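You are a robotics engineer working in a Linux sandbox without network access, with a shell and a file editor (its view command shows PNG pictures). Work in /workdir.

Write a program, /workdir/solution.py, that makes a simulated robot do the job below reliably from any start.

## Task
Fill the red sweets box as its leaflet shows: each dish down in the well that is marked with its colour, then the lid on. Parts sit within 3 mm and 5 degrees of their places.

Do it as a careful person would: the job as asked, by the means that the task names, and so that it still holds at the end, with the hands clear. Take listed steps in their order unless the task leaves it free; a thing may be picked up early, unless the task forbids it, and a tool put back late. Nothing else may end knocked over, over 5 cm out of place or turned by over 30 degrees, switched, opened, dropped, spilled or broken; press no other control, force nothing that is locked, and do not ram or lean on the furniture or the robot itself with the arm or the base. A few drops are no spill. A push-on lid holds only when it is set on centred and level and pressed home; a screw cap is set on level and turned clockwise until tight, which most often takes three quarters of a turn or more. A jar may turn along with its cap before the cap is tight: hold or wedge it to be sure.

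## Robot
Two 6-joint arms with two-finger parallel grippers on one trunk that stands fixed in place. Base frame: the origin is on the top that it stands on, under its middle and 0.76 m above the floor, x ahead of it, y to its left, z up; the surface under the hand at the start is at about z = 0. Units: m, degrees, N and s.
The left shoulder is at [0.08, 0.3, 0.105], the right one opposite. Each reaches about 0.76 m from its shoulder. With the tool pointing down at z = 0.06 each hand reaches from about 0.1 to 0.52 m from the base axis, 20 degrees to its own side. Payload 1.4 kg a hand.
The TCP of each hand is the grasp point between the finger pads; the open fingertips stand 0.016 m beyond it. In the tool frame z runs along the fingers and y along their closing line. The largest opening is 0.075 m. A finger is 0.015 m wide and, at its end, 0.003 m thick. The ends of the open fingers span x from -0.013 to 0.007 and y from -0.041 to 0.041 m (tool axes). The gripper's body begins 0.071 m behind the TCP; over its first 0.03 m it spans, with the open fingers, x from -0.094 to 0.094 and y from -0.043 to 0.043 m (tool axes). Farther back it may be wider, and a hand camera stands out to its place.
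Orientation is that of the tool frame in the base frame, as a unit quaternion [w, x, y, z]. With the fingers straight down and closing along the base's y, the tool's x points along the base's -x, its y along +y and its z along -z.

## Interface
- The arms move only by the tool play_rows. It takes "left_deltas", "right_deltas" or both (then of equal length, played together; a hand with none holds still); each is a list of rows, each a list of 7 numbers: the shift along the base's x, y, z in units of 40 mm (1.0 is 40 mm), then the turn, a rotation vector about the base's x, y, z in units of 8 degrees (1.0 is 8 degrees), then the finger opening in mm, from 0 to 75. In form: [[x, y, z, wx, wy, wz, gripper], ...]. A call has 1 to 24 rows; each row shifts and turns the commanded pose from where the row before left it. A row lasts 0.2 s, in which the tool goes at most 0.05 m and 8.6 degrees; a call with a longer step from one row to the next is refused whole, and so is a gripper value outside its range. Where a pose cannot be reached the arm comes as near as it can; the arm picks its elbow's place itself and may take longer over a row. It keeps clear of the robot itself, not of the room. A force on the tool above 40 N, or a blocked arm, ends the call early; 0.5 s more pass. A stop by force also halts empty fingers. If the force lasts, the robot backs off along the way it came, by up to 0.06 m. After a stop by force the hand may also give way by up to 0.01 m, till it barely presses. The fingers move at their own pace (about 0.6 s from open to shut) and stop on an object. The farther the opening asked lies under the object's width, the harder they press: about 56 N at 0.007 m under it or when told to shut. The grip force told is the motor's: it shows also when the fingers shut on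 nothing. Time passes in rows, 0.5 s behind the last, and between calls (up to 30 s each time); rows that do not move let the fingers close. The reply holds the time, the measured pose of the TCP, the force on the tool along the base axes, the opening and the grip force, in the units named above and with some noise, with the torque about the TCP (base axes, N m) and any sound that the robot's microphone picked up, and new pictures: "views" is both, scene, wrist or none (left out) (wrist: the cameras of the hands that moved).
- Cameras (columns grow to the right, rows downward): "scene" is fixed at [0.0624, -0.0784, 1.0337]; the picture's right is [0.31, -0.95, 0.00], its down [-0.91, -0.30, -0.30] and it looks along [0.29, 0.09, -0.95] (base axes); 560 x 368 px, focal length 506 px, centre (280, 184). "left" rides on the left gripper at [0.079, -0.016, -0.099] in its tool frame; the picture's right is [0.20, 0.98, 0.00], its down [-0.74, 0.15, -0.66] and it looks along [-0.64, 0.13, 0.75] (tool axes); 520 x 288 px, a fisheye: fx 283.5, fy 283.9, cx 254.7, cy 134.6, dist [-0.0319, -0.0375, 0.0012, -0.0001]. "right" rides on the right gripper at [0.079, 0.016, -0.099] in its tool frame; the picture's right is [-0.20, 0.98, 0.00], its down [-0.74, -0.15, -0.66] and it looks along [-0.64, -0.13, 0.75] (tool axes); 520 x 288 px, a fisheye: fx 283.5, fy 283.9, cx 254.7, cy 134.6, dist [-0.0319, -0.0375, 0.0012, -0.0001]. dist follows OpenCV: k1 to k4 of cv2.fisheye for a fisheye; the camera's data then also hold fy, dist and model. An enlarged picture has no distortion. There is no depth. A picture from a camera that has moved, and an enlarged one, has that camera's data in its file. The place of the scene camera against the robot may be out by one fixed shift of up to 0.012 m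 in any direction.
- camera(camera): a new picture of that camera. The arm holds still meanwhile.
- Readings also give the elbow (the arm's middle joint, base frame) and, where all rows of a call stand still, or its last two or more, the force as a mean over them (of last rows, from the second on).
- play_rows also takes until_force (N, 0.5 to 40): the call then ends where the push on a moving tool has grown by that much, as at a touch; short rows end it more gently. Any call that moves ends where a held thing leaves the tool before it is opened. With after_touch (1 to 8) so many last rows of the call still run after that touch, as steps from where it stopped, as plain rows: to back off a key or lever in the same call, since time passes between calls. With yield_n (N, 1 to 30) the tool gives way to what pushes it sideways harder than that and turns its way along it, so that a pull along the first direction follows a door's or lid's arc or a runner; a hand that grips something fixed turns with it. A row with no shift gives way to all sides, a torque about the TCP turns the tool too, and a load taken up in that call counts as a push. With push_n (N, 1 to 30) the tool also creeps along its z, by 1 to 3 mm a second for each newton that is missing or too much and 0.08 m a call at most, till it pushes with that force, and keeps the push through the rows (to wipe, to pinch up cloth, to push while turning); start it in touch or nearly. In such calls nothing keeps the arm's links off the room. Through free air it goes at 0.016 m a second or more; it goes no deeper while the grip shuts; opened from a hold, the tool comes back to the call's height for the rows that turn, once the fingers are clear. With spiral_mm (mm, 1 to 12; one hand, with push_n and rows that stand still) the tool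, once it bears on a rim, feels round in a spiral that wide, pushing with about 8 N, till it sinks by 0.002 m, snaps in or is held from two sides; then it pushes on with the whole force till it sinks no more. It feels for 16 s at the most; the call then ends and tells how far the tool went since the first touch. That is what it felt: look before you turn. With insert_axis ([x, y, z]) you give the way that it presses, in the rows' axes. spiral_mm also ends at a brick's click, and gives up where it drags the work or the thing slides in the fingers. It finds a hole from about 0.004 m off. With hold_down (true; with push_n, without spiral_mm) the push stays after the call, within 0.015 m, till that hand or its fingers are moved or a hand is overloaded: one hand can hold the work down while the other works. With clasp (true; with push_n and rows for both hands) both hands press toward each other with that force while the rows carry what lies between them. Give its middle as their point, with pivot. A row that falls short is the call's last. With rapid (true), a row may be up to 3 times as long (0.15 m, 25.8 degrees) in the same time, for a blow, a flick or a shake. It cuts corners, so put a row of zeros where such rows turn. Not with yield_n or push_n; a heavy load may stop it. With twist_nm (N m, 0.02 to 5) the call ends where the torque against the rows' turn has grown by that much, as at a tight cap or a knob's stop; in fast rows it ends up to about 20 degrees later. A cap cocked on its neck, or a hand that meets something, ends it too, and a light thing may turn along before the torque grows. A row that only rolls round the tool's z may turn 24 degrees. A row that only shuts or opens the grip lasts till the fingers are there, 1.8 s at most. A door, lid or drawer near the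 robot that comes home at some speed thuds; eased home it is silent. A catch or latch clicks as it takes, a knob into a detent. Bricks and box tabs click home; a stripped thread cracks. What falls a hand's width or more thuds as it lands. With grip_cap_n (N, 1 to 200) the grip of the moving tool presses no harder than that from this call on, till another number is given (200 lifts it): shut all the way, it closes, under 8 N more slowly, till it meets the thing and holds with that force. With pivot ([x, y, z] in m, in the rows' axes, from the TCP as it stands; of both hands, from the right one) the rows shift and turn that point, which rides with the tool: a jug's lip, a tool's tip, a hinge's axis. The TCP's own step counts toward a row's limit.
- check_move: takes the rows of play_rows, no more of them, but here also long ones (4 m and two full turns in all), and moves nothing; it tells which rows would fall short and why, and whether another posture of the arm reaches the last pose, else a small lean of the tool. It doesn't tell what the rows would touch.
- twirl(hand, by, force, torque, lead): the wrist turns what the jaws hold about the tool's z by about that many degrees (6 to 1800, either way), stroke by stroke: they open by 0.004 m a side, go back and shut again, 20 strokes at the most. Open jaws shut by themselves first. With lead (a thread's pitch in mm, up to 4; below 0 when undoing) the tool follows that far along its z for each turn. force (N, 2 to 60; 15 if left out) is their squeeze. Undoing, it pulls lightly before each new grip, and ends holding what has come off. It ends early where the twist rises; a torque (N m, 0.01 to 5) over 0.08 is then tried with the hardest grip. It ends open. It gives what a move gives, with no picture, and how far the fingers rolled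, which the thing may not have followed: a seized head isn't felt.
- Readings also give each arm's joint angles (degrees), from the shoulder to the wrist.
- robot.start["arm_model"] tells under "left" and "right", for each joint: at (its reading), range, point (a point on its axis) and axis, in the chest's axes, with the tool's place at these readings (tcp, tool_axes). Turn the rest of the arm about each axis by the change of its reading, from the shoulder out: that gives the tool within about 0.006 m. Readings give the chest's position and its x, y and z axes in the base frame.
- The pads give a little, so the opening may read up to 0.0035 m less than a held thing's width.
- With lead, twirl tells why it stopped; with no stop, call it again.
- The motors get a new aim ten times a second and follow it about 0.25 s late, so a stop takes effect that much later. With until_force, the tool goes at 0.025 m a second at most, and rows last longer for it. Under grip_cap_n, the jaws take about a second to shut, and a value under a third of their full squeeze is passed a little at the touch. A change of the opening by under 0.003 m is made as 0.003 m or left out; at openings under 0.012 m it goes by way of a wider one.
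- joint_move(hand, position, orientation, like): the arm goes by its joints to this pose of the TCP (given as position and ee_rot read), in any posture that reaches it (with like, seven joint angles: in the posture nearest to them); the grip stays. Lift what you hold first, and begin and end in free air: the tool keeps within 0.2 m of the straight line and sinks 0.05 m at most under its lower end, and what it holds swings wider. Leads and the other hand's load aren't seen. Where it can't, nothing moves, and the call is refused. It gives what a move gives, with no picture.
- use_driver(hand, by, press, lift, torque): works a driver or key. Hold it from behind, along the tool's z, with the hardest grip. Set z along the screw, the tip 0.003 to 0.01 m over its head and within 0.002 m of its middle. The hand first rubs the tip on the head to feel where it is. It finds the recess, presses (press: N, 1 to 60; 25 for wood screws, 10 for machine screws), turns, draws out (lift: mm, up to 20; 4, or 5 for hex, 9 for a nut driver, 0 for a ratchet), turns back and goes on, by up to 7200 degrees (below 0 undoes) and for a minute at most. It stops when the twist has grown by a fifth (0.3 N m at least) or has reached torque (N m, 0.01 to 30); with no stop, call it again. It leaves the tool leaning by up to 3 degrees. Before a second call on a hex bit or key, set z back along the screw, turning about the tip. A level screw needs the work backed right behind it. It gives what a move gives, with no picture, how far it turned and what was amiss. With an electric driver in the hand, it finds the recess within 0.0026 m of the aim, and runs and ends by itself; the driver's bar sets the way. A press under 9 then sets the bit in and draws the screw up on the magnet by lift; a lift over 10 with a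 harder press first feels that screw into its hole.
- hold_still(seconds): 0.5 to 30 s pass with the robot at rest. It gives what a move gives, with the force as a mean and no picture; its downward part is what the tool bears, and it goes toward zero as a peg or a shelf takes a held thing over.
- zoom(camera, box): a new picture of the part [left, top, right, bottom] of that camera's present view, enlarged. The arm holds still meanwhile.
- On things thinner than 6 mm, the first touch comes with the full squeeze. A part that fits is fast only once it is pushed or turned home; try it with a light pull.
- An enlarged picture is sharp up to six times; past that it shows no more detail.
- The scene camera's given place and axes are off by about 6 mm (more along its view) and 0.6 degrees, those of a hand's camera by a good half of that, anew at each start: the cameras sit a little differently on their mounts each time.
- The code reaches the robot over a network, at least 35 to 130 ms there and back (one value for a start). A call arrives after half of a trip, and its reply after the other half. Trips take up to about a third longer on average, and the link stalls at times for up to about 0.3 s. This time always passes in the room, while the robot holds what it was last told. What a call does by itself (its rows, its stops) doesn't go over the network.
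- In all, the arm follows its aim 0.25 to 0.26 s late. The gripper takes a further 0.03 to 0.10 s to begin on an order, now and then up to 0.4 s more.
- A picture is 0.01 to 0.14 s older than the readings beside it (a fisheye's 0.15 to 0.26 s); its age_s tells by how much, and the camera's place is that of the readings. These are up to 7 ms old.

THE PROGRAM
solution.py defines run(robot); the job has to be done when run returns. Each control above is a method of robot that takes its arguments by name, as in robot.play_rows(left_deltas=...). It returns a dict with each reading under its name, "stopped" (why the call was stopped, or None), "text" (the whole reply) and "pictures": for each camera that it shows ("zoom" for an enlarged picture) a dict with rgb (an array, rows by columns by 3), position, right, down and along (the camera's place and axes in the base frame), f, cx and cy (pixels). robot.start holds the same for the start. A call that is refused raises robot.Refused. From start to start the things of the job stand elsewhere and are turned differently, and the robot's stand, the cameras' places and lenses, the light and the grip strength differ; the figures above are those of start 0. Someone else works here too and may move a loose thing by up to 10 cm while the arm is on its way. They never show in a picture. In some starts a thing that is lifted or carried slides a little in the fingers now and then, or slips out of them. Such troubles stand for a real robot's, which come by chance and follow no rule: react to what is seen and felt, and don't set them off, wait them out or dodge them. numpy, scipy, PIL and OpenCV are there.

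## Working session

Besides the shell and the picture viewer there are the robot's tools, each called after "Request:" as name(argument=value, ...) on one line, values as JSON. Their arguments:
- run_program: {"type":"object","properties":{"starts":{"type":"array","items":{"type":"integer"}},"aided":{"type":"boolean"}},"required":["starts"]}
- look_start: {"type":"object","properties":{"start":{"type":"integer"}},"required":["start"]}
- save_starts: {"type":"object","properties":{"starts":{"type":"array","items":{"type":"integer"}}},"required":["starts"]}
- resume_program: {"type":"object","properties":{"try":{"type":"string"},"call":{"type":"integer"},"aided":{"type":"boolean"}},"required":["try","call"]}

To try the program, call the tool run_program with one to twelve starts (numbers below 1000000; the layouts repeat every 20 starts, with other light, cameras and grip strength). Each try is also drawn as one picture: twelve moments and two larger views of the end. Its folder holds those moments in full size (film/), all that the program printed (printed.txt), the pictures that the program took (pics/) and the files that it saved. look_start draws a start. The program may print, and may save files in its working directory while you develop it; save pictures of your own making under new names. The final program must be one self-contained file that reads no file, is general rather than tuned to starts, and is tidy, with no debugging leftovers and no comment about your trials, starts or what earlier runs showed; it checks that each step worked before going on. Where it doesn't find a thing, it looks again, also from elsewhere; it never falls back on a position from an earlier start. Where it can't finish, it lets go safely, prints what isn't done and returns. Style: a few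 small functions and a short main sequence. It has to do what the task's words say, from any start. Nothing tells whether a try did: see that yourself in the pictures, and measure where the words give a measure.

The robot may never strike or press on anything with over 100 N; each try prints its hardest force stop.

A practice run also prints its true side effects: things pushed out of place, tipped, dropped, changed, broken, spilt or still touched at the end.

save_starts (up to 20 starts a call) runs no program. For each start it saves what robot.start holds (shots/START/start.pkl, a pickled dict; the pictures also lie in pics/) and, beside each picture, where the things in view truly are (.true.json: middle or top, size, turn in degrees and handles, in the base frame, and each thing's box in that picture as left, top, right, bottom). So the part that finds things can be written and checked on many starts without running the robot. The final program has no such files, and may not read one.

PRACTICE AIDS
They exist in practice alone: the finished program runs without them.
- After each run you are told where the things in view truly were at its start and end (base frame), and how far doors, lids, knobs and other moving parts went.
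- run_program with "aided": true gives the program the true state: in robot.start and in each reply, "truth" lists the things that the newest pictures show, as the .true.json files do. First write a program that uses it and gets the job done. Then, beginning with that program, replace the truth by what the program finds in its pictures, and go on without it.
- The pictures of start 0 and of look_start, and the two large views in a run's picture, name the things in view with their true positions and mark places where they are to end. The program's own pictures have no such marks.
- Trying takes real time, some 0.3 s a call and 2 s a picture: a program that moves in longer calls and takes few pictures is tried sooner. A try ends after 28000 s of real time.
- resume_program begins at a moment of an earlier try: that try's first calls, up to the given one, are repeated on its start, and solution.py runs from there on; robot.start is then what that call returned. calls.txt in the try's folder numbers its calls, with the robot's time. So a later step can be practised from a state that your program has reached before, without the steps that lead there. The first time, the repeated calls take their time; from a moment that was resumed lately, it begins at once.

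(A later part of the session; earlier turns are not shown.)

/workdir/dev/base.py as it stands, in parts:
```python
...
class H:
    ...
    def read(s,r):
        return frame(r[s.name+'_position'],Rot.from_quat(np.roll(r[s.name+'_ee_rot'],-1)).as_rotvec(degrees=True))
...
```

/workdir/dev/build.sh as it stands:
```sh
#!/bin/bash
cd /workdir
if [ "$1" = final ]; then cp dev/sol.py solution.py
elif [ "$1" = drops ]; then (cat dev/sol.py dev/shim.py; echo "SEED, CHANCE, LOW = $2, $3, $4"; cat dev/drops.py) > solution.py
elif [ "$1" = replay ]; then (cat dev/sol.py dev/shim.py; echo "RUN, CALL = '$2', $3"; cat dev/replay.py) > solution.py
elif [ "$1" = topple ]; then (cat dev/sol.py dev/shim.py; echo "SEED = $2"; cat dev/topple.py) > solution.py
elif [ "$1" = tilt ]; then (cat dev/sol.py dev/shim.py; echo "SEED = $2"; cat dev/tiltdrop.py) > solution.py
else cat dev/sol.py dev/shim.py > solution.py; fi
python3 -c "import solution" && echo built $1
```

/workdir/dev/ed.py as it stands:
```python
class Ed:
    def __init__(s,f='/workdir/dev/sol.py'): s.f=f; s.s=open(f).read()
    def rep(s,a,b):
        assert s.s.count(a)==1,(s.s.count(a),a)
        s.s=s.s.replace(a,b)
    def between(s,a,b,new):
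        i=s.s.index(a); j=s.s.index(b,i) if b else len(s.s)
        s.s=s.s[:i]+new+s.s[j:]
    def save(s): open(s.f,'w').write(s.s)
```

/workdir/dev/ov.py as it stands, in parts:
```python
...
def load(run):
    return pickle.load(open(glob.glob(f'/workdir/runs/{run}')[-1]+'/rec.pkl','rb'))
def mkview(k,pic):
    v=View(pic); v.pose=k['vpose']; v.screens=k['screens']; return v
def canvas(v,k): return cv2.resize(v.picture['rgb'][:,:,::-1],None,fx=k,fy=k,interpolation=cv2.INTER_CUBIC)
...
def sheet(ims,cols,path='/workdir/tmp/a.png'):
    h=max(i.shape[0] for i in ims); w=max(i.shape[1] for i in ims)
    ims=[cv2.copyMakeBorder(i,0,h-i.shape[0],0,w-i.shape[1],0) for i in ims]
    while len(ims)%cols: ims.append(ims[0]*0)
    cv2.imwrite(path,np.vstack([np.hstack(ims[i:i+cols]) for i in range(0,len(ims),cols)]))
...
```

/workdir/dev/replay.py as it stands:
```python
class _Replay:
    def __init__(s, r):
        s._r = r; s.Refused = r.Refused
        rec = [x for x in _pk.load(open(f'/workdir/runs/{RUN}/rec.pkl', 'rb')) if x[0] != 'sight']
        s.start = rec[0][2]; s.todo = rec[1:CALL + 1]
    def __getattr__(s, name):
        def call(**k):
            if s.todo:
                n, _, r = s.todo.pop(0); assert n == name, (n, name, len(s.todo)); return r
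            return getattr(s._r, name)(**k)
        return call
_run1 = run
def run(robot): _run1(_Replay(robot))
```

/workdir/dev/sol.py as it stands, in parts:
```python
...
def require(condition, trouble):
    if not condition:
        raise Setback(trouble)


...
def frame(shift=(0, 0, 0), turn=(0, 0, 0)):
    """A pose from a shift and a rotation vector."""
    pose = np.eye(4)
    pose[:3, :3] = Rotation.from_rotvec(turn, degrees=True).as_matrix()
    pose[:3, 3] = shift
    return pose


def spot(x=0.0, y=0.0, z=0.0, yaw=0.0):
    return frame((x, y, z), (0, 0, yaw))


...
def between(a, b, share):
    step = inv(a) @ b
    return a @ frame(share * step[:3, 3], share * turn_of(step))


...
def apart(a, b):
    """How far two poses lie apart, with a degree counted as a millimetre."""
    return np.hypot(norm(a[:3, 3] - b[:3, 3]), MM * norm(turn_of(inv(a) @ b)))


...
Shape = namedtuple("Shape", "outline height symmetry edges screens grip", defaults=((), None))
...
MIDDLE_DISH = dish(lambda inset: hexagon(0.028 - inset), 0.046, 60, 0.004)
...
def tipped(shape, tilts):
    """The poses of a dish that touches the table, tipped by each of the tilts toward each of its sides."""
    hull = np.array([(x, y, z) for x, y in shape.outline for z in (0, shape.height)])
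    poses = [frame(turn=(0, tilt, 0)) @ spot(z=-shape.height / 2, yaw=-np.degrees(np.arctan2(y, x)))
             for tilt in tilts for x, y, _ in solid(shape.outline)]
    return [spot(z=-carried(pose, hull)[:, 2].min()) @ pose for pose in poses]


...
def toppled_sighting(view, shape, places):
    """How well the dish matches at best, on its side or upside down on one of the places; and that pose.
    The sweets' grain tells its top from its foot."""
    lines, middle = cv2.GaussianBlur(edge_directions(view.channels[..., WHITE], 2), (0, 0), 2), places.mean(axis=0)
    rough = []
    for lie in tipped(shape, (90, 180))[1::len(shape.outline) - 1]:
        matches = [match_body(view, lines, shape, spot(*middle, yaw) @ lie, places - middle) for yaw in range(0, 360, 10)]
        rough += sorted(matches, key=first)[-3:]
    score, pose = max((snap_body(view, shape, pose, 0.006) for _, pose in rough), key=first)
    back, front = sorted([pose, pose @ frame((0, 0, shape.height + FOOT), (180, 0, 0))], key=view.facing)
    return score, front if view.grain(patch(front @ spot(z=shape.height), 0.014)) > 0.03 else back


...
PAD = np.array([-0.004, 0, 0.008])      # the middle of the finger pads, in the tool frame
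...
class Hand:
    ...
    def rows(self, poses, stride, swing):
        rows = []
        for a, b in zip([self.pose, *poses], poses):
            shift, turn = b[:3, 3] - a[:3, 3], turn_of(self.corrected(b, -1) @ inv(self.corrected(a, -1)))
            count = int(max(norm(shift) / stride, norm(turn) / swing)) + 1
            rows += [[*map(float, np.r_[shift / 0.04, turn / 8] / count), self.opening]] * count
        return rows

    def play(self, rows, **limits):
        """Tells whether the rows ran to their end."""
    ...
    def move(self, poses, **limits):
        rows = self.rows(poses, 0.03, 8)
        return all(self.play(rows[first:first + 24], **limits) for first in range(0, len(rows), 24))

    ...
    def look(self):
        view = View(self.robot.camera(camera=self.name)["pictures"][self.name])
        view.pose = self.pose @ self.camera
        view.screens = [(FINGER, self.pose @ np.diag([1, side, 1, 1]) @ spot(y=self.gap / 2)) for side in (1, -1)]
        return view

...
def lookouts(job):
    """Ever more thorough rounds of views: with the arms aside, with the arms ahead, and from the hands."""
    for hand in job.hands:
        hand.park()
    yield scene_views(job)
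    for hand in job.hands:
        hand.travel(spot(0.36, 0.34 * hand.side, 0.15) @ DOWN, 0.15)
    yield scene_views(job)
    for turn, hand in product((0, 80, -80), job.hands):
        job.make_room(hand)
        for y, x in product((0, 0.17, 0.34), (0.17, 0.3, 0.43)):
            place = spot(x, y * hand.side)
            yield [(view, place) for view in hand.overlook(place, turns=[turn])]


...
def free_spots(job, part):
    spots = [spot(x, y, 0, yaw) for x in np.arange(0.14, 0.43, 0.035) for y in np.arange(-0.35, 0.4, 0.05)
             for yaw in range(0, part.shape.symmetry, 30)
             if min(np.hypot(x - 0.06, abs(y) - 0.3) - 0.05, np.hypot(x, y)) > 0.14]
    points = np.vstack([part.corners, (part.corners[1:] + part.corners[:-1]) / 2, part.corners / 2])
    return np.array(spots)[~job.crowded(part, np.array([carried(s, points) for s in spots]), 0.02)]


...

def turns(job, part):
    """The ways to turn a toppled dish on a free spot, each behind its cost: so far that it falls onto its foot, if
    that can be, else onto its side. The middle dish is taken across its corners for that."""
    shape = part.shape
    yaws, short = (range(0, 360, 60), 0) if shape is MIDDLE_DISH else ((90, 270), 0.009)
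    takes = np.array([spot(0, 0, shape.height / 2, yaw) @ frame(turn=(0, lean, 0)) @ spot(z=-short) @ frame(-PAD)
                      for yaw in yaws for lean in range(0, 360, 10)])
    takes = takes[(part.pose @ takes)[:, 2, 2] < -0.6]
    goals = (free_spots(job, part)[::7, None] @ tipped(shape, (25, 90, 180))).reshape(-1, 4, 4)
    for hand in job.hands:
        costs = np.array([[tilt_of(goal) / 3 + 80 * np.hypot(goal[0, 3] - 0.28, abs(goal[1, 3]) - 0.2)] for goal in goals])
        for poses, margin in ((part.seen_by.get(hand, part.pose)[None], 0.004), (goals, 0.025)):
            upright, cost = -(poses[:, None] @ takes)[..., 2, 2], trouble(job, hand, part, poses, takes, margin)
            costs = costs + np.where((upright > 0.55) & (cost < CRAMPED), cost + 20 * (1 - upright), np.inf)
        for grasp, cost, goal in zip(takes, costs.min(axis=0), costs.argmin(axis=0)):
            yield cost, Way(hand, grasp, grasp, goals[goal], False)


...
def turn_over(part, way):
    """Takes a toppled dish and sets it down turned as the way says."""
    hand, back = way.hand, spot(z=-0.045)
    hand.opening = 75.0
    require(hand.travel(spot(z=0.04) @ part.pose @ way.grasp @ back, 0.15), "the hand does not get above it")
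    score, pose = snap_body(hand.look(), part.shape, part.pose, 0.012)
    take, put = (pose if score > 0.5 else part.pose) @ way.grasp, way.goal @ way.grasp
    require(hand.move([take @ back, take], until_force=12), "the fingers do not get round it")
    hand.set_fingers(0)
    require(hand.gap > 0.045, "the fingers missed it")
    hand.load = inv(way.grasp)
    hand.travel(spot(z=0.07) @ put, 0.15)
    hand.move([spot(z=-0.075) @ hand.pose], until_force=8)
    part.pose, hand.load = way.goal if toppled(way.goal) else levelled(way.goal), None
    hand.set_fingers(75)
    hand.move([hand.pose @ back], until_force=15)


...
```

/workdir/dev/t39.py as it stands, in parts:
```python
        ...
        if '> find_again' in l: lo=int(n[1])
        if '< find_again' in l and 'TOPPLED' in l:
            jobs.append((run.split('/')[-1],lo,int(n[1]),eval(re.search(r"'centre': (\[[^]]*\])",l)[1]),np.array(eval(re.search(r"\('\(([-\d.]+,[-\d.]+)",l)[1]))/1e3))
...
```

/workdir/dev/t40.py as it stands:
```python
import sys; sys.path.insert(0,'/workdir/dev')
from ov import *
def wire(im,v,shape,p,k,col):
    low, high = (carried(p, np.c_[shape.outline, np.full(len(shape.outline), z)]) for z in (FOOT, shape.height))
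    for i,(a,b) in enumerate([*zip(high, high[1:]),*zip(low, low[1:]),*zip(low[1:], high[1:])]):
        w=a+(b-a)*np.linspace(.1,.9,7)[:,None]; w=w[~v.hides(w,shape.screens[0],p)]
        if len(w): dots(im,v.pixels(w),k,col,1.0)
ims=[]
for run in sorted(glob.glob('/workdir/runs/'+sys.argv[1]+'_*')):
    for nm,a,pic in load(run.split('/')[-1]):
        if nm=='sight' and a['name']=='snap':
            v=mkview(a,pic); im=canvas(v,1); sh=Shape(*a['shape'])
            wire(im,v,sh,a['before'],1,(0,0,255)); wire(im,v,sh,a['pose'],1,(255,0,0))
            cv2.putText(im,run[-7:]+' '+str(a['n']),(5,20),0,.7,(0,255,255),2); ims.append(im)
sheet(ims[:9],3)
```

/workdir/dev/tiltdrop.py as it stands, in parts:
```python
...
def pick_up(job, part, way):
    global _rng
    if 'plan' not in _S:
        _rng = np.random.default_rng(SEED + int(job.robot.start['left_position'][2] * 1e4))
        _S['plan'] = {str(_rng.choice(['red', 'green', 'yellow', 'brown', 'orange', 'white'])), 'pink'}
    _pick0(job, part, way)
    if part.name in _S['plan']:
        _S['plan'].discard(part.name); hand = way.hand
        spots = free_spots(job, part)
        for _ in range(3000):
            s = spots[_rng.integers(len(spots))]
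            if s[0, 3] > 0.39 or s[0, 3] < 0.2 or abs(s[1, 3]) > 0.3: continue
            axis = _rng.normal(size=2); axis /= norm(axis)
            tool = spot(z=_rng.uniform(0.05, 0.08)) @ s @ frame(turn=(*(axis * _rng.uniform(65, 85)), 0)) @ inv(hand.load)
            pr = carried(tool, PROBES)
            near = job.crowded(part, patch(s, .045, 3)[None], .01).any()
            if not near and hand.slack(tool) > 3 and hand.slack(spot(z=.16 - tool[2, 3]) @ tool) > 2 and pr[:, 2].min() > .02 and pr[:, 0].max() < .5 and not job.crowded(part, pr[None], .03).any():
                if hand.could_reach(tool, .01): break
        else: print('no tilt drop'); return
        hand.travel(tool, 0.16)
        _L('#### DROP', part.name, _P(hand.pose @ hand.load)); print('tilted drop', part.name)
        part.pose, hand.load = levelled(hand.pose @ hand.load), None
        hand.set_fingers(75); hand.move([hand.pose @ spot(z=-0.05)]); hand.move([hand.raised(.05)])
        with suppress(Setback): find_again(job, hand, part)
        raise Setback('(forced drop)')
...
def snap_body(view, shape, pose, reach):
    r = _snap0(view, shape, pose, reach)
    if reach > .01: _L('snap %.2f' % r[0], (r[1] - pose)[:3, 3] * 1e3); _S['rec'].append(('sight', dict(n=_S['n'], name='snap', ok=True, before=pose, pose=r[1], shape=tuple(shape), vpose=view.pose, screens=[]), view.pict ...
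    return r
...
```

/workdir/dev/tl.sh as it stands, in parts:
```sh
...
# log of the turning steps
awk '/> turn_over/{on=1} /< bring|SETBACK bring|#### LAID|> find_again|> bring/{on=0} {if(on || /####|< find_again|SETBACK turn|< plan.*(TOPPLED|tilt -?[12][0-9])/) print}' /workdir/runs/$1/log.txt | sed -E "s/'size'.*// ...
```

View /workdir/tmp/a.png

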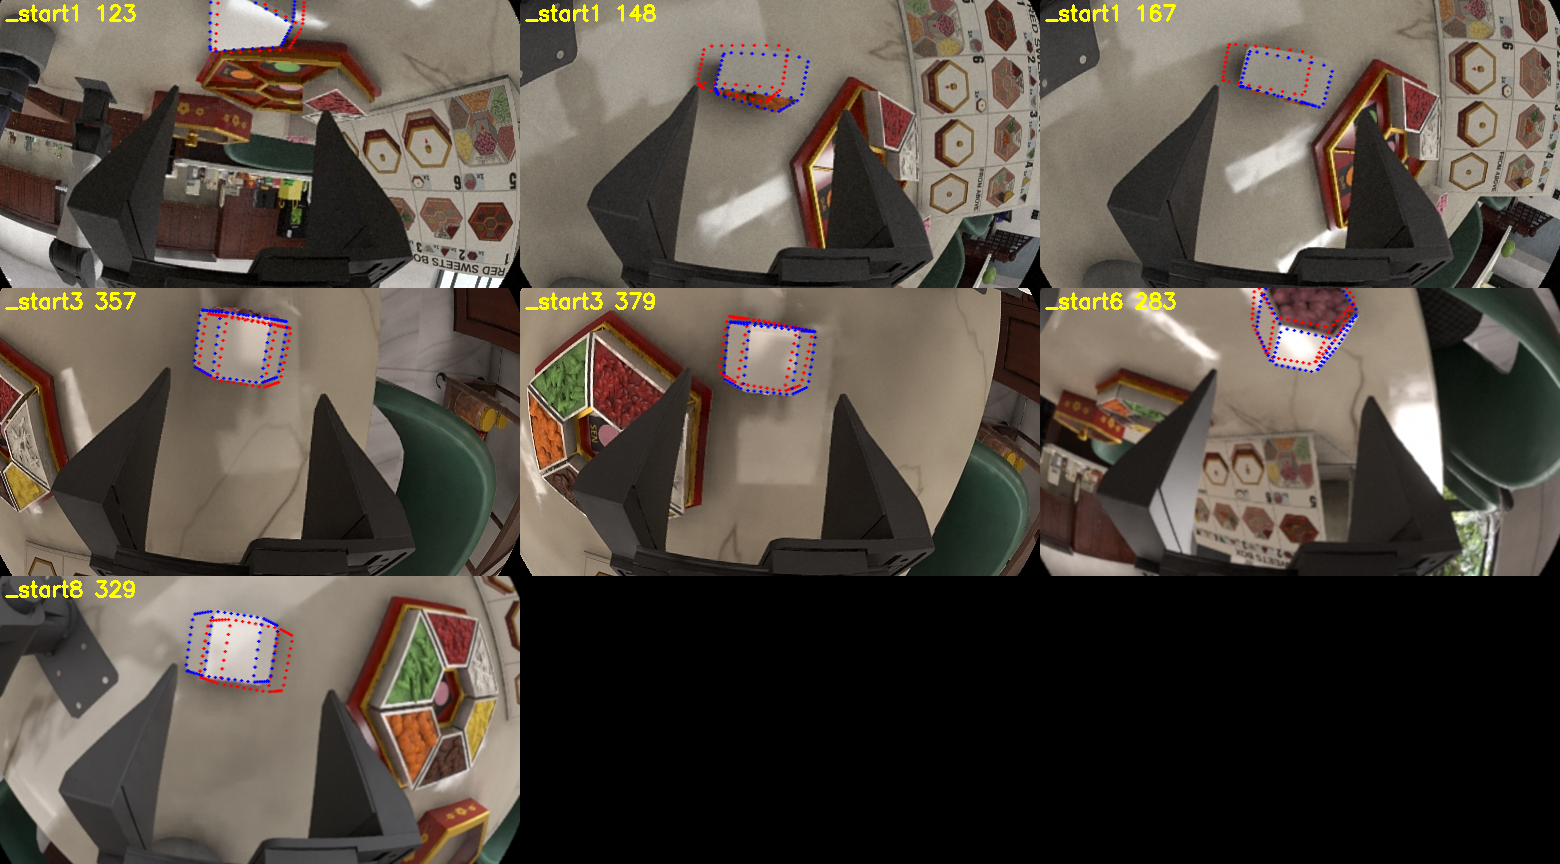

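```bash
cd /workdir/dev && python3 - <<'E'
from ed import *
e=Ed()
e.rep('snap_body(hand.look(), part.shape, part.pose, 0.012)','snap_body(hand.look(), part.shape, part.pose, 0.018)')
e.rep('all(self.play(rows[first:first + 24], **limits) for first in range(0, len(rows), 24))','all(self.play(rows[i:i + 24], **limits) for i in range(0, len(rows), 24))')
e.save()
E
cd /workdir && sed -i 's/_rng.uniform(65, 85)/_rng.uniform(72, 92)/' dev/tiltdrop.py && dev/build.sh tilt 2
```

```text
built tilt
```

Request:
run_program(starts=[0,2,4,9,10,11,12,14], aided=true)

```text
start 0: the program ran to its end; ended at 1596 s after 735 calls; force stops 0; side effects: none; picture: runs/029_start0/film.png
truly, at the start (base frame, m): sweets box base middle [0.359, -0.008, 0.011], turned -91.0 degrees; coconut dish middle [0.18, 0.171, 0.015], turned -92.0 degrees; melon seed dish middle [0.432, 0.192, 0.015], turned -90.0 degrees; winter melon dish middle [0.184, 0.3, 0.015], turned -23.0 degrees; kumquat dish middle [0.344, 0.194, 0.015], turned -83.0 degrees; tamarind dish middle [0.305, 0.362, 0.015], turned -108.0 degrees; ginger dish middle [0.411, 0.327, 0.015], turned -82.0 degrees; lotus seed dish middle [0.174, 0.019, 0.023], turned -61.0 degrees; sweets box lid middle [0.255, -0.298, 0.041], turned -81.0 degrees; sweets box leaflet middle [0.608, 0.108, 0.133], turned -88.0 degrees; dining chair middle [0.55, 0.403, -0.342], turned 0.0 degrees
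truly, at the end (base frame, m): sweets box base middle [0.359, -0.008, 0.011], turned -91.0 degrees; coconut dish middle [0.424, -0.01, 0.027], turned -91.0 degrees; melon seed dish middle [0.392, 0.046, 0.027], turned -31.0 degrees; winter melon dish middle [0.328, 0.047, 0.027], turned 29.0 degrees; kumquat dish middle [0.294, -0.008, 0.027], turned 89.0 degrees; tamarind dish middle [0.325, -0.063, 0.027], turned 148.0 degrees; ginger dish middle [0.391, -0.065, 0.027], turned -151.0 degrees; lotus seed dish middle [0.298, 0.215, 0.023], turned 179.0 degrees; sweets box lid middle [0.255, -0.298, 0.041], turned -81.0 degrees
tilted drop green
green: (forced drop)
brown: it is not where it was
tilted drop pink
pink: (forced drop)
pink: the fingers missed it
pink: the fingers missed it
pink: the fingers missed it
pink: the fingers missed it
pink: the fingers missed it
pink: the fingers missed it
pink: the fingers missed it
pink: the fingers missed it
pink: the fingers missed it
pink: the fingers missed it
Not in place: pink, lid.
calls 735 cpu 599

start 2: the program ran to its end; ended at 430 s after 352 calls; force stops 0; side effects: none; picture: runs/029_start2/film.png
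truly, at the start (base frame, m): sweets box base middle [0.355, 0.0, 0.011], turned -90.0 degrees; coconut dish middle [0.261, 0.204, 0.015], turned -83.0 degrees; melon seed dish middle [0.412, 0.202, 0.015], turned -90.0 degrees; winter melon dish middle [0.155, 0.228, 0.015], turned -84.0 degrees; kumquat dish middle [0.157, 0.043, 0.015], turned 85.0 degrees; tamarind dish middle [0.254, 0.351, 0.015], turned -118.0 degrees; ginger dish middle [0.478, 0.336, 0.015], turned -72.0 degrees; lotus seed dish middle [0.47, -0.165, 0.023], turned -80.0 degrees; sweets box lid middle [0.311, -0.308, 0.041], turned -93.0 degrees; sweets box leaflet middle [0.639, 0.113, 0.133], turned -91.0 degrees; dining chair middle [0.55, 0.403, -0.342], turned 0.0 degrees
truly, at the end (base frame, m): sweets box base middle [0.355, 0.0, 0.011], turned -90.0 degrees; coconut dish middle [0.419, 0.001, 0.027], turned -90.0 degrees; melon seed dish middle [0.386, 0.056, 0.027], turned -30.0 degrees; winter melon dish middle [0.322, 0.055, 0.027], turned 30.0 degrees; kumquat dish middle [0.291, -0.001, 0.027], turned 90.0 degrees; tamarind dish middle [0.322, -0.055, 0.027], turned 150.0 degrees; ginger dish middle [0.388, -0.055, 0.027], turned -150.0 degrees; lotus seed dish middle [0.354, 0.0, 0.035], turned -150.0 degrees; sweets box lid middle [0.355, -0.001, 0.053], turned -30.0 degrees
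tilted drop green
green: (forced drop)
tilted drop pink
pink: (forced drop)
The box is filled and closed.
calls 352 cpu 52

start 4: the program ran to its end; ended at 396 s after 370 calls; force stops 0; side effects: none; picture: runs/029_start4/film.png
truly, at the start (base frame, m): sweets box base middle [0.355, 0.0, 0.011], turned -90.0 degrees; coconut dish middle [0.169, 0.092, 0.015], turned -32.0 degrees; melon seed dish middle [0.455, 0.198, 0.015], turned -95.0 degrees; winter melon dish middle [0.17, 0.305, 0.015], turned -93.0 degrees; kumquat dish middle [0.289, 0.201, 0.015], turned -107.0 degrees; tamarind dish middle [0.33, 0.353, 0.015], turned -91.0 degrees; ginger dish middle [0.445, 0.365, 0.015], turned -85.0 degrees; lotus seed dish middle [0.47, -0.165, 0.023], turned -80.0 degrees; sweets box lid middle [0.319, -0.277, 0.041], turned -88.0 degrees; sweets box leaflet middle [0.615, 0.065, 0.133], turned -90.0 degrees
truly, at the end (base frame, m): sweets box base middle [0.355, 0.0, 0.011], turned -90.0 degrees; coconut dish middle [0.419, 0.0, 0.027], turned -89.0 degrees; melon seed dish middle [0.387, 0.055, 0.027], turned -30.0 degrees; winter melon dish middle [0.323, 0.056, 0.027], turned 30.0 degrees; kumquat dish middle [0.29, 0.001, 0.027], turned 90.0 degrees; tamarind dish middle [0.323, -0.055, 0.027], turned 150.0 degrees; ginger dish middle [0.387, -0.056, 0.027], turned -150.0 degrees; lotus seed dish middle [0.355, 0.0, 0.035], turned -90.0 degrees; sweets box lid middle [0.354, -0.001, 0.053], turned -30.0 degrees
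orange: it is not where it was
tilted drop orange
orange: (forced drop)
tilted drop pink
pink: (forced drop)
The box is filled and closed.
calls 370 cpu 45

start 9: the program ran to its end; ended at 556 s after 339 calls; force stops 0; side effects: none; picture: runs/029_start9/film.png
truly, at the start (base frame, m): sweets box base middle [0.355, 0.0, 0.011], turned -90.0 degrees; coconut dish middle [0.159, 0.048, 0.015], turned 92.0 degrees; melon seed dish middle [0.435, 0.199, 0.015], turned -90.0 degrees; winter melon dish middle [0.207, 0.324, 0.015], turned 143.0 degrees; kumquat dish middle [0.349, 0.23, 0.015], turned -79.0 degrees; tamarind dish middle [0.212, 0.197, 0.015], turned -100.0 degrees; ginger dish middle [0.464, 0.323, 0.015], turned -89.0 degrees; lotus seed dish middle [0.47, -0.165, 0.023], turned -80.0 degrees; sweets box lid middle [0.293, -0.315, 0.041], turned -89.0 degrees; sweets box leaflet middle [0.629, 0.045, 0.133], turned -87.0 degrees
truly, at the end (base frame, m): sweets box base middle [0.355, 0.0, 0.011], turned -90.0 degrees; coconut dish middle [0.419, 0.0, 0.027], turned -90.0 degrees; melon seed dish middle [0.387, 0.056, 0.027], turned -30.0 degrees; winter melon dish middle [0.323, 0.056, 0.027], turned 30.0 degrees; kumquat dish middle [0.291, 0.0, 0.027], turned 90.0 degrees; tamarind dish middle [0.212, 0.197, 0.015], turned -100.0 degrees; ginger dish middle [0.405, 0.26, 0.028], turned -40.0 degrees; lotus seed dish middle [0.47, -0.165, 0.023], turned -80.0 degrees; sweets box lid middle [0.293, -0.315, 0.041], turned -89.0 degrees
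orange: it slipped out of the fingers
tilted drop yellow
yellow: (forced drop)
yellow: it or the box is not to be found
Not in place: yellow, brown, pink, lid.
calls 339 cpu 95

start 10: the program ran to its end; ended at 381 s after 322 calls; force stops 0; side effects: none; picture: runs/029_start10/film.png
truly, at the start (base frame, m): sweets box base middle [0.261, 0.037, 0.011], turned 1.0 degrees; coconut dish middle [0.202, 0.229, 0.015], turned -31.0 degrees; melon seed dish middle [0.438, 0.237, 0.015], turned -89.0 degrees; kumquat dish middle [0.305, 0.236, 0.015], turned -90.0 degrees; tamarind dish middle [0.291, 0.391, 0.015], turned -83.0 degrees; ginger dish middle [0.407, 0.369, 0.015], turned -111.0 degrees; lotus seed dish middle [0.443, -0.002, 0.023], turned -46.0 degrees; sweets box lid middle [0.304, -0.21, 0.041], turned -92.0 degrees; sweets box leaflet middle [0.628, 0.122, 0.133], turned -87.0 degrees
truly, at the end (base frame, m): sweets box base middle [0.261, 0.037, 0.011], turned 1.0 degrees; coconut dish middle [0.259, 0.101, 0.027], turned 1.0 degrees; melon seed dish middle [0.205, 0.068, 0.027], turned 61.0 degrees; winter melon dish middle [0.205, 0.004, 0.027], turned 121.0 degrees; kumquat dish middle [0.261, -0.028, 0.027], turned -179.0 degrees; tamarind dish middle [0.317, 0.004, 0.027], turned -119.0 degrees; ginger dish middle [0.315, 0.07, 0.027], turned -59.0 degrees; lotus seed dish middle [0.261, 0.037, 0.035], turned -119.0 degrees; sweets box lid middle [0.26, 0.036, 0.053], turned -59.0 degrees
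orange: it is not where it was
tilted drop brown
brown: (forced drop)
tilted drop pink
pink: (forced drop)
The box is filled and closed.
calls 322 cpu 39

start 11: the program ran to its end; ended at 509 s after 366 calls; force stops 0; side effects: none; picture: runs/029_start11/film.png
truly, at the start (base frame, m): sweets box base middle [0.355, 0.0, 0.011], turned -90.0 degrees; coconut dish middle [0.179, 0.113, 0.015], turned -8.0 degrees; melon seed dish middle [0.45, 0.206, 0.015], turned -89.0 degrees; winter melon dish middle [0.265, 0.325, 0.015], turned -90.0 degrees; kumquat dish middle [0.345, 0.204, 0.015], turned -87.0 degrees; tamarind dish middle [0.167, 0.231, 0.015], turned 69.0 degrees; ginger dish middle [0.51, 0.348, 0.015], turned -87.0 degrees; lotus seed dish middle [0.47, -0.165, 0.023], turned -80.0 degrees; sweets box lid middle [0.237, -0.278, 0.041], turned -95.0 degrees; sweets box leaflet middle [0.622, 0.047, 0.133], turned -88.0 degrees
truly, at the end (base frame, m): sweets box base middle [0.355, 0.0, 0.011], turned -90.0 degrees; coconut dish middle [0.419, 0.0, 0.027], turned -90.0 degrees; melon seed dish middle [0.387, 0.056, 0.027], turned -30.0 degrees; winter melon dish middle [0.323, 0.056, 0.027], turned 30.0 degrees; kumquat dish middle [0.291, 0.0, 0.027], turned 90.0 degrees; tamarind dish middle [0.323, -0.056, 0.027], turned 150.0 degrees; ginger dish middle [0.387, -0.056, 0.027], turned -150.0 degrees; lotus seed dish middle [0.355, 0.0, 0.035], turned -90.0 degrees; sweets box lid middle [0.354, 0.0, 0.053], turned -30.0 degrees
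tilted drop red
red: (forced drop)
white: it is not where it was
tilted drop pink
pink: (forced drop)
The box is filled and closed.
calls 366 cpu 56

start 12: the program ran to its end; ended at 650 s after 402 calls; force stops 0; side effects: none; picture: runs/029_start12/film.png
truly, at the start (base frame, m): sweets box base middle [0.355, 0.0, 0.011], turned -90.0 degrees; coconut dish middle [0.145, 0.121, 0.015], turned 16.0 degrees; melon seed dish middle [0.445, 0.2, 0.015], turned -94.0 degrees; winter melon dish middle [0.204, 0.343, 0.015], turned 4.0 degrees; kumquat dish middle [0.315, 0.198, 0.015], turned -95.0 degrees; tamarind dish middle [0.345, 0.336, 0.015], turned -103.0 degrees; ginger dish middle [0.486, 0.332, 0.015], turned -84.0 degrees; lotus seed dish middle [0.428, -0.167, 0.023], turned -89.0 degrees; sweets box lid middle [0.258, -0.289, 0.041], turned -85.0 degrees; sweets box leaflet middle [0.641, 0.074, 0.133], turned -90.0 degrees
truly, at the end (base frame, m): sweets box base middle [0.355, 0.0, 0.011], turned -90.0 degrees; coconut dish middle [0.419, 0.0, 0.027], turned -89.0 degrees; melon seed dish middle [0.387, 0.055, 0.027], turned -29.0 degrees; winter melon dish middle [0.323, 0.055, 0.027], turned 30.0 degrees; kumquat dish middle [0.291, 0.001, 0.027], turned 90.0 degrees; tamarind dish middle [0.322, -0.055, 0.027], turned 150.0 degrees; ginger dish middle [0.387, -0.056, 0.027], turned -150.0 degrees; lotus seed dish middle [0.355, 0.0, 0.035], turned 150.0 degrees; sweets box lid middle [0.354, 0.0, 0.053], turned -31.0 degrees
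tilted drop yellow
yellow: (forced drop)
yellow: it slipped out of the fingers
tilted drop pink
pink: (forced drop)
The box is filled and closed.
calls 402 cpu 130

start 14: the program ran to its end; ended at 405 s after 317 calls; force stops 0; side effects: none; picture: runs/029_start14/film.png
truly, at the start (base frame, m): sweets box base middle [0.355, 0.0, 0.011], turned -90.0 degrees; coconut dish middle [0.163, -0.076, 0.015], turned -99.0 degrees; melon seed dish middle [0.458, 0.201, 0.015], turned -99.0 degrees; winter melon dish middle [0.133, 0.135, 0.015], turned -129.0 degrees; kumquat dish middle [0.253, 0.199, 0.015], turned -118.0 degrees; tamarind dish middle [0.273, 0.344, 0.015], turned -110.0 degrees; ginger dish middle [0.42, 0.354, 0.015], turned -86.0 degrees; lotus seed dish middle [0.44, -0.164, 0.023], turned -86.0 degrees; sweets box lid middle [0.272, -0.311, 0.041], turned -93.0 degrees; sweets box leaflet middle [0.625, 0.093, 0.133], turned -91.0 degrees
truly, at the end (base frame, m): sweets box base middle [0.355, -0.01, 0.011], turned -90.0 degrees; coconut dish middle [0.42, -0.011, 0.027], turned -90.0 degrees; melon seed dish middle [0.388, 0.044, 0.027], turned -30.0 degrees; winter melon dish middle [0.323, 0.045, 0.027], turned 30.0 degrees; kumquat dish middle [0.291, -0.009, 0.027], turned 90.0 degrees; tamarind dish middle [0.323, -0.065, 0.027], turned 150.0 degrees; ginger dish middle [0.387, -0.066, 0.027], turned -150.0 degrees; lotus seed dish middle [0.355, -0.01, 0.035], turned -150.0 degrees; sweets box lid middle [0.355, -0.011, 0.053], turned -31.0 degrees
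tilted drop yellow
yellow: (forced drop)
tilted drop pink
pink: (forced drop)
The box is filled and closed.
calls 317 cpu 50
```

```bash
cd /workdir && for s in 0 2 4 9 10 11 12 14; do echo "== $s"; grep -E "#### DROP|< find_again" runs/029_start$s/log.txt | sed -E "s/'size'.*'tilt'/tilt/; s/^ *//; s/\{'name': '[a-z ]*', //; s/, 'foot.*//; s/ +/ /g; s/< find_again//; s/ tilt [-0-9.,]*//" | cut -c1-120 | head -6; done; echo; grep -E "toppled\?" runs/029_start0/log.txt | head -10 | cut -c1-110; grep -E "snap |< plan.*TOPP" runs/029_start0/log.txt | head -5 | cut -c1-130;  grep -E "toppled\?" runs/029_start9/log.txt | head -5 | cut -c1-110
```

```text
== 0
[211 182s] #### DROP green (345.4,200.9,65.7 TOPPLED 73 axis -0.96,0.03)
[216 188s]  ('(381.5,216.5,0.9 yaw 101.2)', 'centre': [0.382, 0.224, 0.015], tilt: 0
[335 311s] #### DROP pink (276.8,155.0,66.1 TOPPLED 71 axis -0.94,0.09)
[355 348s]  ('(255.5,133.9,28.0 TOPPLED 90 axis -0.21,-0.98)', 'centre': [0.251, 0.12, 0.028], tilt: 90
[369 397s]  ('(243.3,124.4,32.0 TOPPLED 90 axis -0.14,-0.99)', 'centre': [0.251, 0.12, 0.028], tilt: 90
[389 456s]  ('(240.0,130.0,32.0 TOPPLED 90 axis -0.14,-0.99)', 'centre': [0.249, 0.126, 0.028], tilt: 90
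== 2
[157 165s] #### DROP green (351.9,303.0,54.0 TOPPLED 71 axis -0.22,-0.92)
[162 174s]  ('(370.2,343.5,1.8 yaw 74.6)', 'centre': [0.347, 0.34, 0.015], tilt: 0
[275 312s] #### DROP pink (316.5,298.8,52.8 TOPPLED 72 axis 0.49,-0.81)
[287 337s]  ('(311.0,326.8,7.1 yaw -4.9)', 'centre': [0.302, 0.328, 0.023], tilt: 0
== 4
[103 123s] #### DROP orange (349.5,199.9,66.1 TOPPLED 73 axis -0.85,0.45)
[108 130s]  ('(373.7,174.2,-2.1 yaw -58.3)', 'centre': [0.374, 0.169, 0.015], tilt: 0
[305 307s] #### DROP pink (316.9,298.3,68.8 TOPPLED 79 axis 0.59,-0.78)
[310 315s]  ('(282.7,316.0,13.9 yaw -28.5)', 'centre': [0.281, 0.34, 0.023], tilt: 0
== 9
[111 159s]  ('(352.6,176.0,-1.9 yaw -36.1)', 'centre': [0.352, 0.176, 0.015], tilt: 0
[182 235s] #### DROP yellow (383.4,299.3,69.5 TOPPLED 76 axis -0.70,-0.67)
== 10
[90 121s]  ('(377.6,264.7,-1.6 yaw 5.9)', 'centre': [0.377, 0.254, 0.015], tilt: 0
[208 252s] #### DROP brown (348.7,301.8,74.1 TOPPLED 72 axis -0.81,-0.49)
[213 258s]  ('(372.9,316.8,-2.3 yaw -59.9)', 'centre': [0.374, 0.309, 0.015], tilt: 0
[259 303s] #### DROP pink (347.3,301.1,60.1 TOPPLED 73 axis -0.77,-0.56)
[264 311s]  ('(364.9,320.3,-2.1 yaw -27.0)', 'centre': [0.367, 0.313, 0.023], tilt: 0
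== 11
[38 65s] #### DROP red (206.8,-95.9,58.9 TOPPLED 74 axis -0.54,0.80)
[43 74s]  ('(218.2,-117.7,3.7 yaw -56.6)', 'centre': [0.218, -0.112, 0.015], tilt: 0
[301 408s] #### DROP pink (281.6,299.0,78.4 TOPPLED 77 axis 0.53,-0.82)
[310 425s]  ('(250.5,328.6,13.4 yaw 14.9)', 'centre': [0.256, 0.32, 0.023], tilt: 0
== 12
[171 206s] #### DROP yellow (210.8,102.3,71.3 TOPPLED 73 axis -0.41,0.87)
[186 243s]  ('(207.6,37.0,25.9 TOPPLED 90 axis -0.98,-0.17)', 'centre': [0.186, 0.04, 0.03], tilt: 90
[201 290s]  ('(207.5,37.0,25.9 TOPPLED 90 axis -0.99,-0.14)', 'centre': [0.186, 0.04, 0.03], tilt: 90
[231 344s]  ('(279.1,154.3,-1.4 yaw 0.8)', 'centre': [0.278, 0.156, 0.015], tilt: 0
[303 436s] #### DROP pink (317.0,299.7,72.2 TOPPLED 79 axis 0.37,-0.91)
[318 470s]  ('(306.0,364.3,32.0 TOPPLED 90 axis -0.31,0.95)', 'centre': [0.287, 0.39, 0.028], tilt: 90
== 14
[161 199s] #### DROP yellow (204.0,-146.5,61.4 TOPPLED 74 axis -0.57,0.77)
[166 205s]  ('(202.0,-158.2,7.2 yaw -3.9)', 'centre': [0.203, -0.153, 0.015], tilt: 0
[239 306s] #### DROP pink (247.1,247.9,59.5 TOPPLED 77 axis 0.23,-0.95)
[244 312s]  ('(231.5,291.2,10.5 yaw 9.5)', 'centre': [0.236, 0.276, 0.023], tilt: 0

    [355 348s] toppled? 0.29 (332.2,105.6,32.0 TOPPLED 90 axis 0.28,0.96) [338.6 127.7  32. ] 0.18
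    [355 348s] toppled? 0.56 (247.7,125.8,32.0 TOPPLED 90 axis -0.21,-0.98) [242.9 103.3  32. ] 0.37
    [355 348s] toppled? 0.67 (255.5,133.9,28.0 TOPPLED 90 axis -0.21,-0.98) [250.7 111.4  28. ] -0.69
    [355 348s] toppled? 0.64 (246.9,124.8,32.0 TOPPLED 90 axis -0.17,-0.98) [242.9 102.2  32. ] 0.58
    [355 348s] toppled? 0.51 (251.8,128.0,24.0 TOPPLED 90 axis -0.17,-0.98) [247.8 105.4  24. ] -0.70
    [369 397s] toppled? 0.65 (253.7,128.7,24.0 TOPPLED 90 axis -0.17,-0.98) [249.7 106.   24. ] -0.26
    [369 397s] toppled? 0.72 (244.1,125.6,32.0 TOPPLED 90 axis -0.14,-0.99) [240.9 102.9  32. ] 0.35
    [369 397s] toppled? 0.67 (255.1,132.6,28.0 TOPPLED 90 axis -0.21,-0.98) [250.3 110.1  28. ] -0.66
    [369 397s] toppled? 0.73 (243.3,124.4,32.0 TOPPLED 90 axis -0.14,-0.99) [240.1 101.6  32. ] 0.62
    [369 397s] toppled? 0.60 (249.8,130.8,32.0 TOPPLED 90 axis -0.14,-0.99) [246.6 108.   32. ] -0.65
    [373 418s] snap 0.70 [-4.  7. -4.]
    [408 526s] snap 0.68 [-5.  9. -4.]
    [443 634s] snap 0.66 [-5.  8. -4.]
    [480 745s] snap 0.72 [-6.2  6.9 -4. ]
    [515 861s] snap 0.69 [-6.2  6.8 -4. ]
    [197 272s] toppled? 0.55 (405.1,295.7,33.9 TOPPLED 90 axis 0.74,-0.67) [416.3 285.7  33.9] -0.49
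    [197 272s] toppled? 0.39 (478.6,379.9,30.0 TOPPLED 180 axis 0.00,0.00) [478.6 379.9  15. ] -0.56
    [197 272s] toppled? 0.55 (453.4,408.9,33.9 TOPPLED 90 axis 0.03,1.00) [454.  423.9  33.9] 0.12
    [197 272s] toppled? 0.41 (408.2,251.5,25.9 TOPPLED 90 axis 0.74,-0.67) [419.4 241.5  25.9] 0.40
    [197 272s] toppled? 0.55 (305.8,220.6,33.9 TOPPLED 90 axis 0.95,-0.31) [320.1 216.   33.9] 0.01
```

```bash
cd /workdir && grep -E "^ *\[(37[0-9]|40[5-9]|41[01]) " runs/029_start0/log.txt | grep -v check | sed -E 's/^ *//; s/ +/ /g' | cut -c1-150 | head -18; grep "< plan" runs/029_start0/log.txt | tail -12 | cut -c1-110 | sed 's/^ *//' | uniq -f2; cat > dev/t41.py <<'E'
import sys; sys.path.insert(0,'/workdir/dev')
exec(open('/workdir/dev/t40.py').read().replace("sheet(ims[:9],3)","sheet(ims[:2],2)").replace("sys.argv[1]+'_*'","sys.argv[1]"))
E
python3 dev/t41.py 029_start0
```

```text
[371 397s] < plan left direct=False grasp yaw -120 lean -70 goal (270.3,200.0,11.8 yaw 120.0 tilt 21.7,-12.5)
[371 397s] > turn_over 
[372 418s] left 12 rows d [ -16.1 -125.1 -17.5] [23.3 8.1 45.9] -> [238.9 87.4 126.5] F [-0.4, 2.2, 0.0] gap 0.075 
[373 418s] snap 0.70 [-4. 7. -4.]
[374 422s] left 4 rows d [ -2.7 22.2 -84.7] [ 0.7 -0.3 0.3] -> [235.6 110.8 42.6] F [0.1, 0.1, 0.7] gap 0.075 {'until_force': 12} 
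[375 424s] left 3 rows d [0. 0. 0.] [0. 0. 0.] -> [239.1 137.3 61.1] F [2.6, -1.4, 15.8] gap 0.0344 
[375 424s] ! SETBACK turn_over the fingers missed it
[375 424s] ! SETBACK bring the fingers missed it
[376 426s] left 3 rows d [0. 0. 0.] [0. 0. 0.] -> [237.5 128.9 54.3] F [-0.7, -0.2, 9.9] gap 0.0453 
[377 427s] left 2 rows d [ 0. -0. 50.] [-0. 0. 0.] -> [236.7 113. 85.6] F [0.7, -0.3, -0.6] gap 0.0443 stopped in row 2 (left hand): the held thing le
[377 427s] > find_again 
[378 430s] left 12 rows d [-32.3 48.6 59.3] [-28.8 -4.9 54.1] -> [204.7 162.5 145.3] F [0.3, -1.6, 0.3] gap 0.075 
[406 505s] < plan left direct=False grasp yaw 120 lean -70 goal (271.6,195.1,11.8 yaw -90.0 tilt -21.7,-12.5)
[406 505s] > turn_over 
[407 526s] left 11 rows d [ -10.3 -123.9 -18.2] [23.3 12.2 46.9] -> [235.7 93.1 128. ] F [-0.9, 1.9, -0.8] gap 0.075 
[408 526s] snap 0.68 [-5. 9. -4.]
[409 531s] left 4 rows d [ -2.5 25. -86.2] [ 0.7 -0.4 0.3] -> [232.5 118.4 41.5] F [0.7, 0.7, 0.3] gap 0.075 {'until_force': 12} 
[410 533s] left 3 rows d [0. 0. 0.] [0. 0. 0.] -> [236.5 143.2 58.7] F [1.3, 1.3, 12.6] gap 0.0369 
[534 899s] < plan left direct=False grasp yaw -120 lean -60 goal (270.3,250.0,11.8 yaw 120.0 tilt 21.7,-12.5
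[569 1014s] < plan left direct=False grasp yaw 120 lean -60 goal (270.3,250.0,11.8 yaw -120.0 tilt -21.7,-12
[604 1133s] < plan left direct=False grasp yaw 120 lean -50 goal (305.3,200.0,11.8 yaw -120.0 tilt -21.7,-12
[639 1249s] < plan left direct=False grasp yaw -120 lean -50 goal (306.6,195.1,11.8 yaw 150.0 tilt 21.7,-12.
[674 1366s] < plan left direct=False grasp yaw -120 lean -40 goal (271.6,245.1,11.8 yaw 150.0 tilt 21.7,-12.
[709 1482s] < plan left direct=False grasp yaw -60 lean 60 goal (271.6,195.1,11.8 yaw -90.0 tilt -21.7,-12.5
[723 1536s] < plan left direct=False grasp yaw 60 lean 60 goal (271.6,195.1,11.8 yaw 150.0 tilt 21.7,-12.5)
```

View /workdir/tmp/a.png

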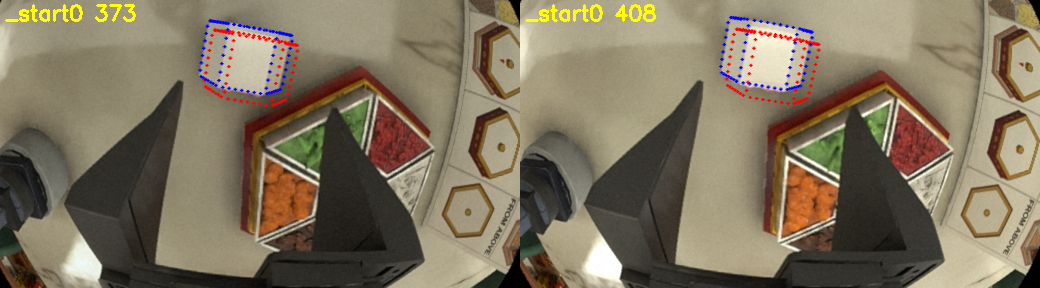

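```bash
cd /workdir/dev && python3 - <<'E'
from ed import *
e=Ed()
e.between('def turns(job, part):','    for hand in job.hands:\n        costs = np.array([[tilt_of','''def turns(job, part):
    """The ways to turn a toppled dish on a free spot, each behind its cost: so far that it falls onto its foot, if
    that can be, else onto its side."""
    shape = part.shape
    if shape is MIDDLE_DISH:        # across its corners, and deep
        lines, tilts = [((0, 0, yaw), 0.009) for yaw in range(0, 360, 60)], (25, 90, 180)
    else:                           # across its parallel sides, or across its rim and foot
        lines = [((0, 0, 90), -0.009), ((0, 0, -90), -0.009), ((90, 0, 0), -0.016), ((-90, 0, 0), -0.016)]
        tilts = (25, 45, 90, 180)
    takes = np.array([frame((0, 0, shape.height / 2), line) @ frame(turn=(0, lean, 0)) @ spot(z=depth) @ frame(-PAD)
                      for line, depth in lines for lean in range(0, 360, 10)])
    takes = takes[(part.pose @ takes)[:, 2, 2] < -0.6]
    goals = (free_spots(job, part)[::7, None] @ tipped(shape, tilts)).reshape(-1, 4, 4)
''')
e.rep('''    rough = []
    for lie in tipped(shape, (90, 180))[1::len(shape.outline) - 1]:''','''    sides, rough = 1 if shape is MIDDLE_DISH else 4, []
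    for lie in (*tipped(shape, [90])[:sides], tipped(shape, [180])[0]):''')
e.rep('''require(hand.gap > 0.045, "the fingers missed it")''','''require(hand.gap > 0.025 and apart(hand.pose, take) < 0.015, "the fingers missed it")''')
e.save()
E
cd /workdir && sed -i 's|^elif \[ "$1" = topple \].*|&\nelif [ "$1" = tiltreplay ]; then (cat dev/sol.py dev/shim.py; echo "SEED, RUN, CALL = $2, \x27$3\x27, $4"; cat dev/tiltdrop.py dev/replay.py) > solution.py|' dev/build.sh && dev/build.sh tiltreplay 2 029_start9 185 && grep -E "^ *\[18[2-6] " runs/029_start9/log.txt | cut -c1-100 && sed -n 184,188p runs/029_start9/calls.txt | cut -c1-100
```

```text
built tiltreplay
  [182 235s] left 7 rows d [-17.5  -7.6 -82.1] [  7.1 -10.8  20.1] -> [358.9 276.3  79.8] F [-0.4, 0
  [182 235s] #### DROP yellow (383.4,299.3,69.5 TOPPLED 76 axis -0.70,-0.67)
  [183 237s] left 3 rows d [0. 0. 0.] [0. 0. 0.] -> [359.2 276.6  79.7] F [-0.4, -0.1, 1.3] gap 0.07
  [184 238s] left 2 rows d [-22.5 -29.7  33.3] [ 0.1  0.1 -0. ] -> [337.6 246.5 114.9] F [-0.3, 0.0,
  [185 239s] left 2 rows d [ 0. -0. 50.] [-0.  0.  0.] -> [337.6 246.8 163.3] F [-0.4, 1.2, -0.6] ga
  [185 239s] > find_again 
    [186 242s] left 12 rows d [-34.2  52.7 -20.8] [-25.7  29.3 -35.9] -> [303.8 300.2 145.3] F [-0.5
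184 237.7 s play_rows
185 238.7 s play_rows
186 241.7 s play_rows
187 241.8 s camera
188 246.8 s play_rows
```

Request:
resume_program(try="029_start9", call=185, aided=true)

```text
start 9: the program ran to its end; ended at 841 s after 304 calls; force stops 0; side effects: none; picture: runs/030_start9/film.png
truly, at the start (base frame, m): sweets box base middle [0.355, 0.0, 0.011], turned -90.0 degrees; coconut dish middle [0.159, 0.048, 0.015], turned 92.0 degrees; melon seed dish middle [0.435, 0.199, 0.015], turned -90.0 degrees; winter melon dish middle [0.207, 0.324, 0.015], turned 143.0 degrees; kumquat dish middle [0.349, 0.23, 0.015], turned -79.0 degrees; tamarind dish middle [0.212, 0.197, 0.015], turned -100.0 degrees; ginger dish middle [0.464, 0.323, 0.015], turned -89.0 degrees; lotus seed dish middle [0.47, -0.165, 0.023], turned -80.0 degrees; sweets box lid middle [0.293, -0.315, 0.041], turned -89.0 degrees; sweets box leaflet middle [0.629, 0.045, 0.133], turned -87.0 degrees
truly, at the end (base frame, m): sweets box base middle [0.355, 0.0, 0.011], turned -90.0 degrees; coconut dish middle [0.419, 0.0, 0.027], turned -90.0 degrees; melon seed dish middle [0.387, 0.056, 0.027], turned -30.0 degrees; winter melon dish middle [0.323, 0.056, 0.027], turned 30.0 degrees; kumquat dish middle [0.291, 0.0, 0.027], turned 90.0 degrees; tamarind dish middle [0.323, -0.055, 0.027], turned 150.0 degrees; ginger dish middle [0.388, -0.055, 0.027], turned -150.0 degrees; lotus seed dish middle [0.185, 0.299, 0.028], turned -116.0 degrees; sweets box lid middle [0.293, -0.315, 0.041], turned -89.0 degrees
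orange: it slipped out of the fingers
tilted drop yellow
yellow: (forced drop)
brown: it slipped out of the fingers
brown: it slipped out of the fingers
tilted drop pink
pink: (forced drop)
pink: it or the box is not to be found
Not in place: pink, lid.
calls 489 cpu 153
```

```bash
cd /workdir && grep -E "#### DROP|toppled\?|snap " runs/030_start9/log.txt | sed -E 's/^ *//; s/ +/ /g' | cut -c1-120 | tail -19; cat > dev/t42.py <<'E'
import sys; sys.path.insert(0,'/workdir/dev')
from ov import *
exec(open('/workdir/dev/t40.py').read().split('ims=[]')[0])
ims=[]
for nm,a,pic in load(sys.argv[1]):
    if nm=='sight' and a['name']=='top':
        v=mkview(a,pic); im=canvas(v,.8); wire(im,v,Shape(*a['shape']),a['pose'],.8,(255,0,0))
        cv2.putText(im,'%.2f'%a['ok'],(5,20),0,.7,(0,255,255),2); ims.append(im)
sheet(ims[-5:],3)
E
python3 dev/t42.py 030_start9
```

```text
[182 235s] #### DROP yellow (383.4,299.3,69.5 TOPPLED 76 axis -0.70,-0.67)
[197 296s] toppled? 0.64 (414.7,271.6,24.0 TOPPLED 90 axis -0.67,-0.74) [404.6 260.5 24. ] 0.45
[197 296s] toppled? 0.78 (415.1,272.4,24.0 TOPPLED 90 axis -0.67,-0.74) [405.1 261.2 24. ] 0.64
[197 296s] toppled? 0.62 (412.6,275.6,28.0 TOPPLED 90 axis -0.69,-0.72) [402.2 264.9 28. ] -0.10
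[197 296s] toppled? 0.80 (414.6,270.4,28.0 TOPPLED 90 axis -0.67,-0.74) [404.6 259.3 28. ] 0.39
[197 296s] toppled? 0.75 (414.1,270.6,24.0 TOPPLED 90 axis -0.67,-0.74) [404.1 259.5 24. ] -0.48
[211 359s] toppled? 0.76 (415.8,271.9,24.0 TOPPLED 90 axis -0.67,-0.74) [405.8 260.8 24. ] 0.45
[211 359s] toppled? 0.76 (414.5,271.6,28.0 TOPPLED 90 axis -0.67,-0.74) [404.4 260.5 28. ] 0.64
[211 359s] toppled? 0.69 (415.8,272.6,24.0 TOPPLED 90 axis -0.67,-0.74) [405.8 261.4 24. ] -0.18
[211 359s] toppled? 0.83 (415.5,271.6,28.0 TOPPLED 90 axis -0.67,-0.74) [405.4 260.5 28. ] 0.44
[211 359s] toppled? 0.76 (414.0,272.0,24.0 TOPPLED 90 axis -0.64,-0.77) [404.4 260.5 24. ] -0.51
[215 393s] snap 0.60 [-2. 6. 4.]
[332 552s] #### DROP pink (243.2,247.9,71.9 TOPPLED 73 axis -0.03,-0.95)
[347 585s] toppled? 0.40 (213.4,302.2,24.0 TOPPLED 90 axis -0.90,0.44) [192.7 312.3 24. ] -0.20
[347 585s] toppled? 0.39 (211.0,290.7,32.0 TOPPLED 90 axis -0.93,0.37) [189.7 299.3 32. ] -0.52
[347 585s] toppled? 0.56 (210.2,291.3,32.0 TOPPLED 90 axis -0.87,0.50) [190.3 302.8 32. ] 0.17
[347 585s] toppled? 0.48 (211.0,289.7,32.0 TOPPLED 90 axis -0.93,0.37) [189.7 298.3 32. ] -0.66
[347 585s] toppled? 0.33 (323.1,254.2,24.0 TOPPLED 90 axis -0.00,-1.00) [323.1 231.2 24. ] 0.14
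```

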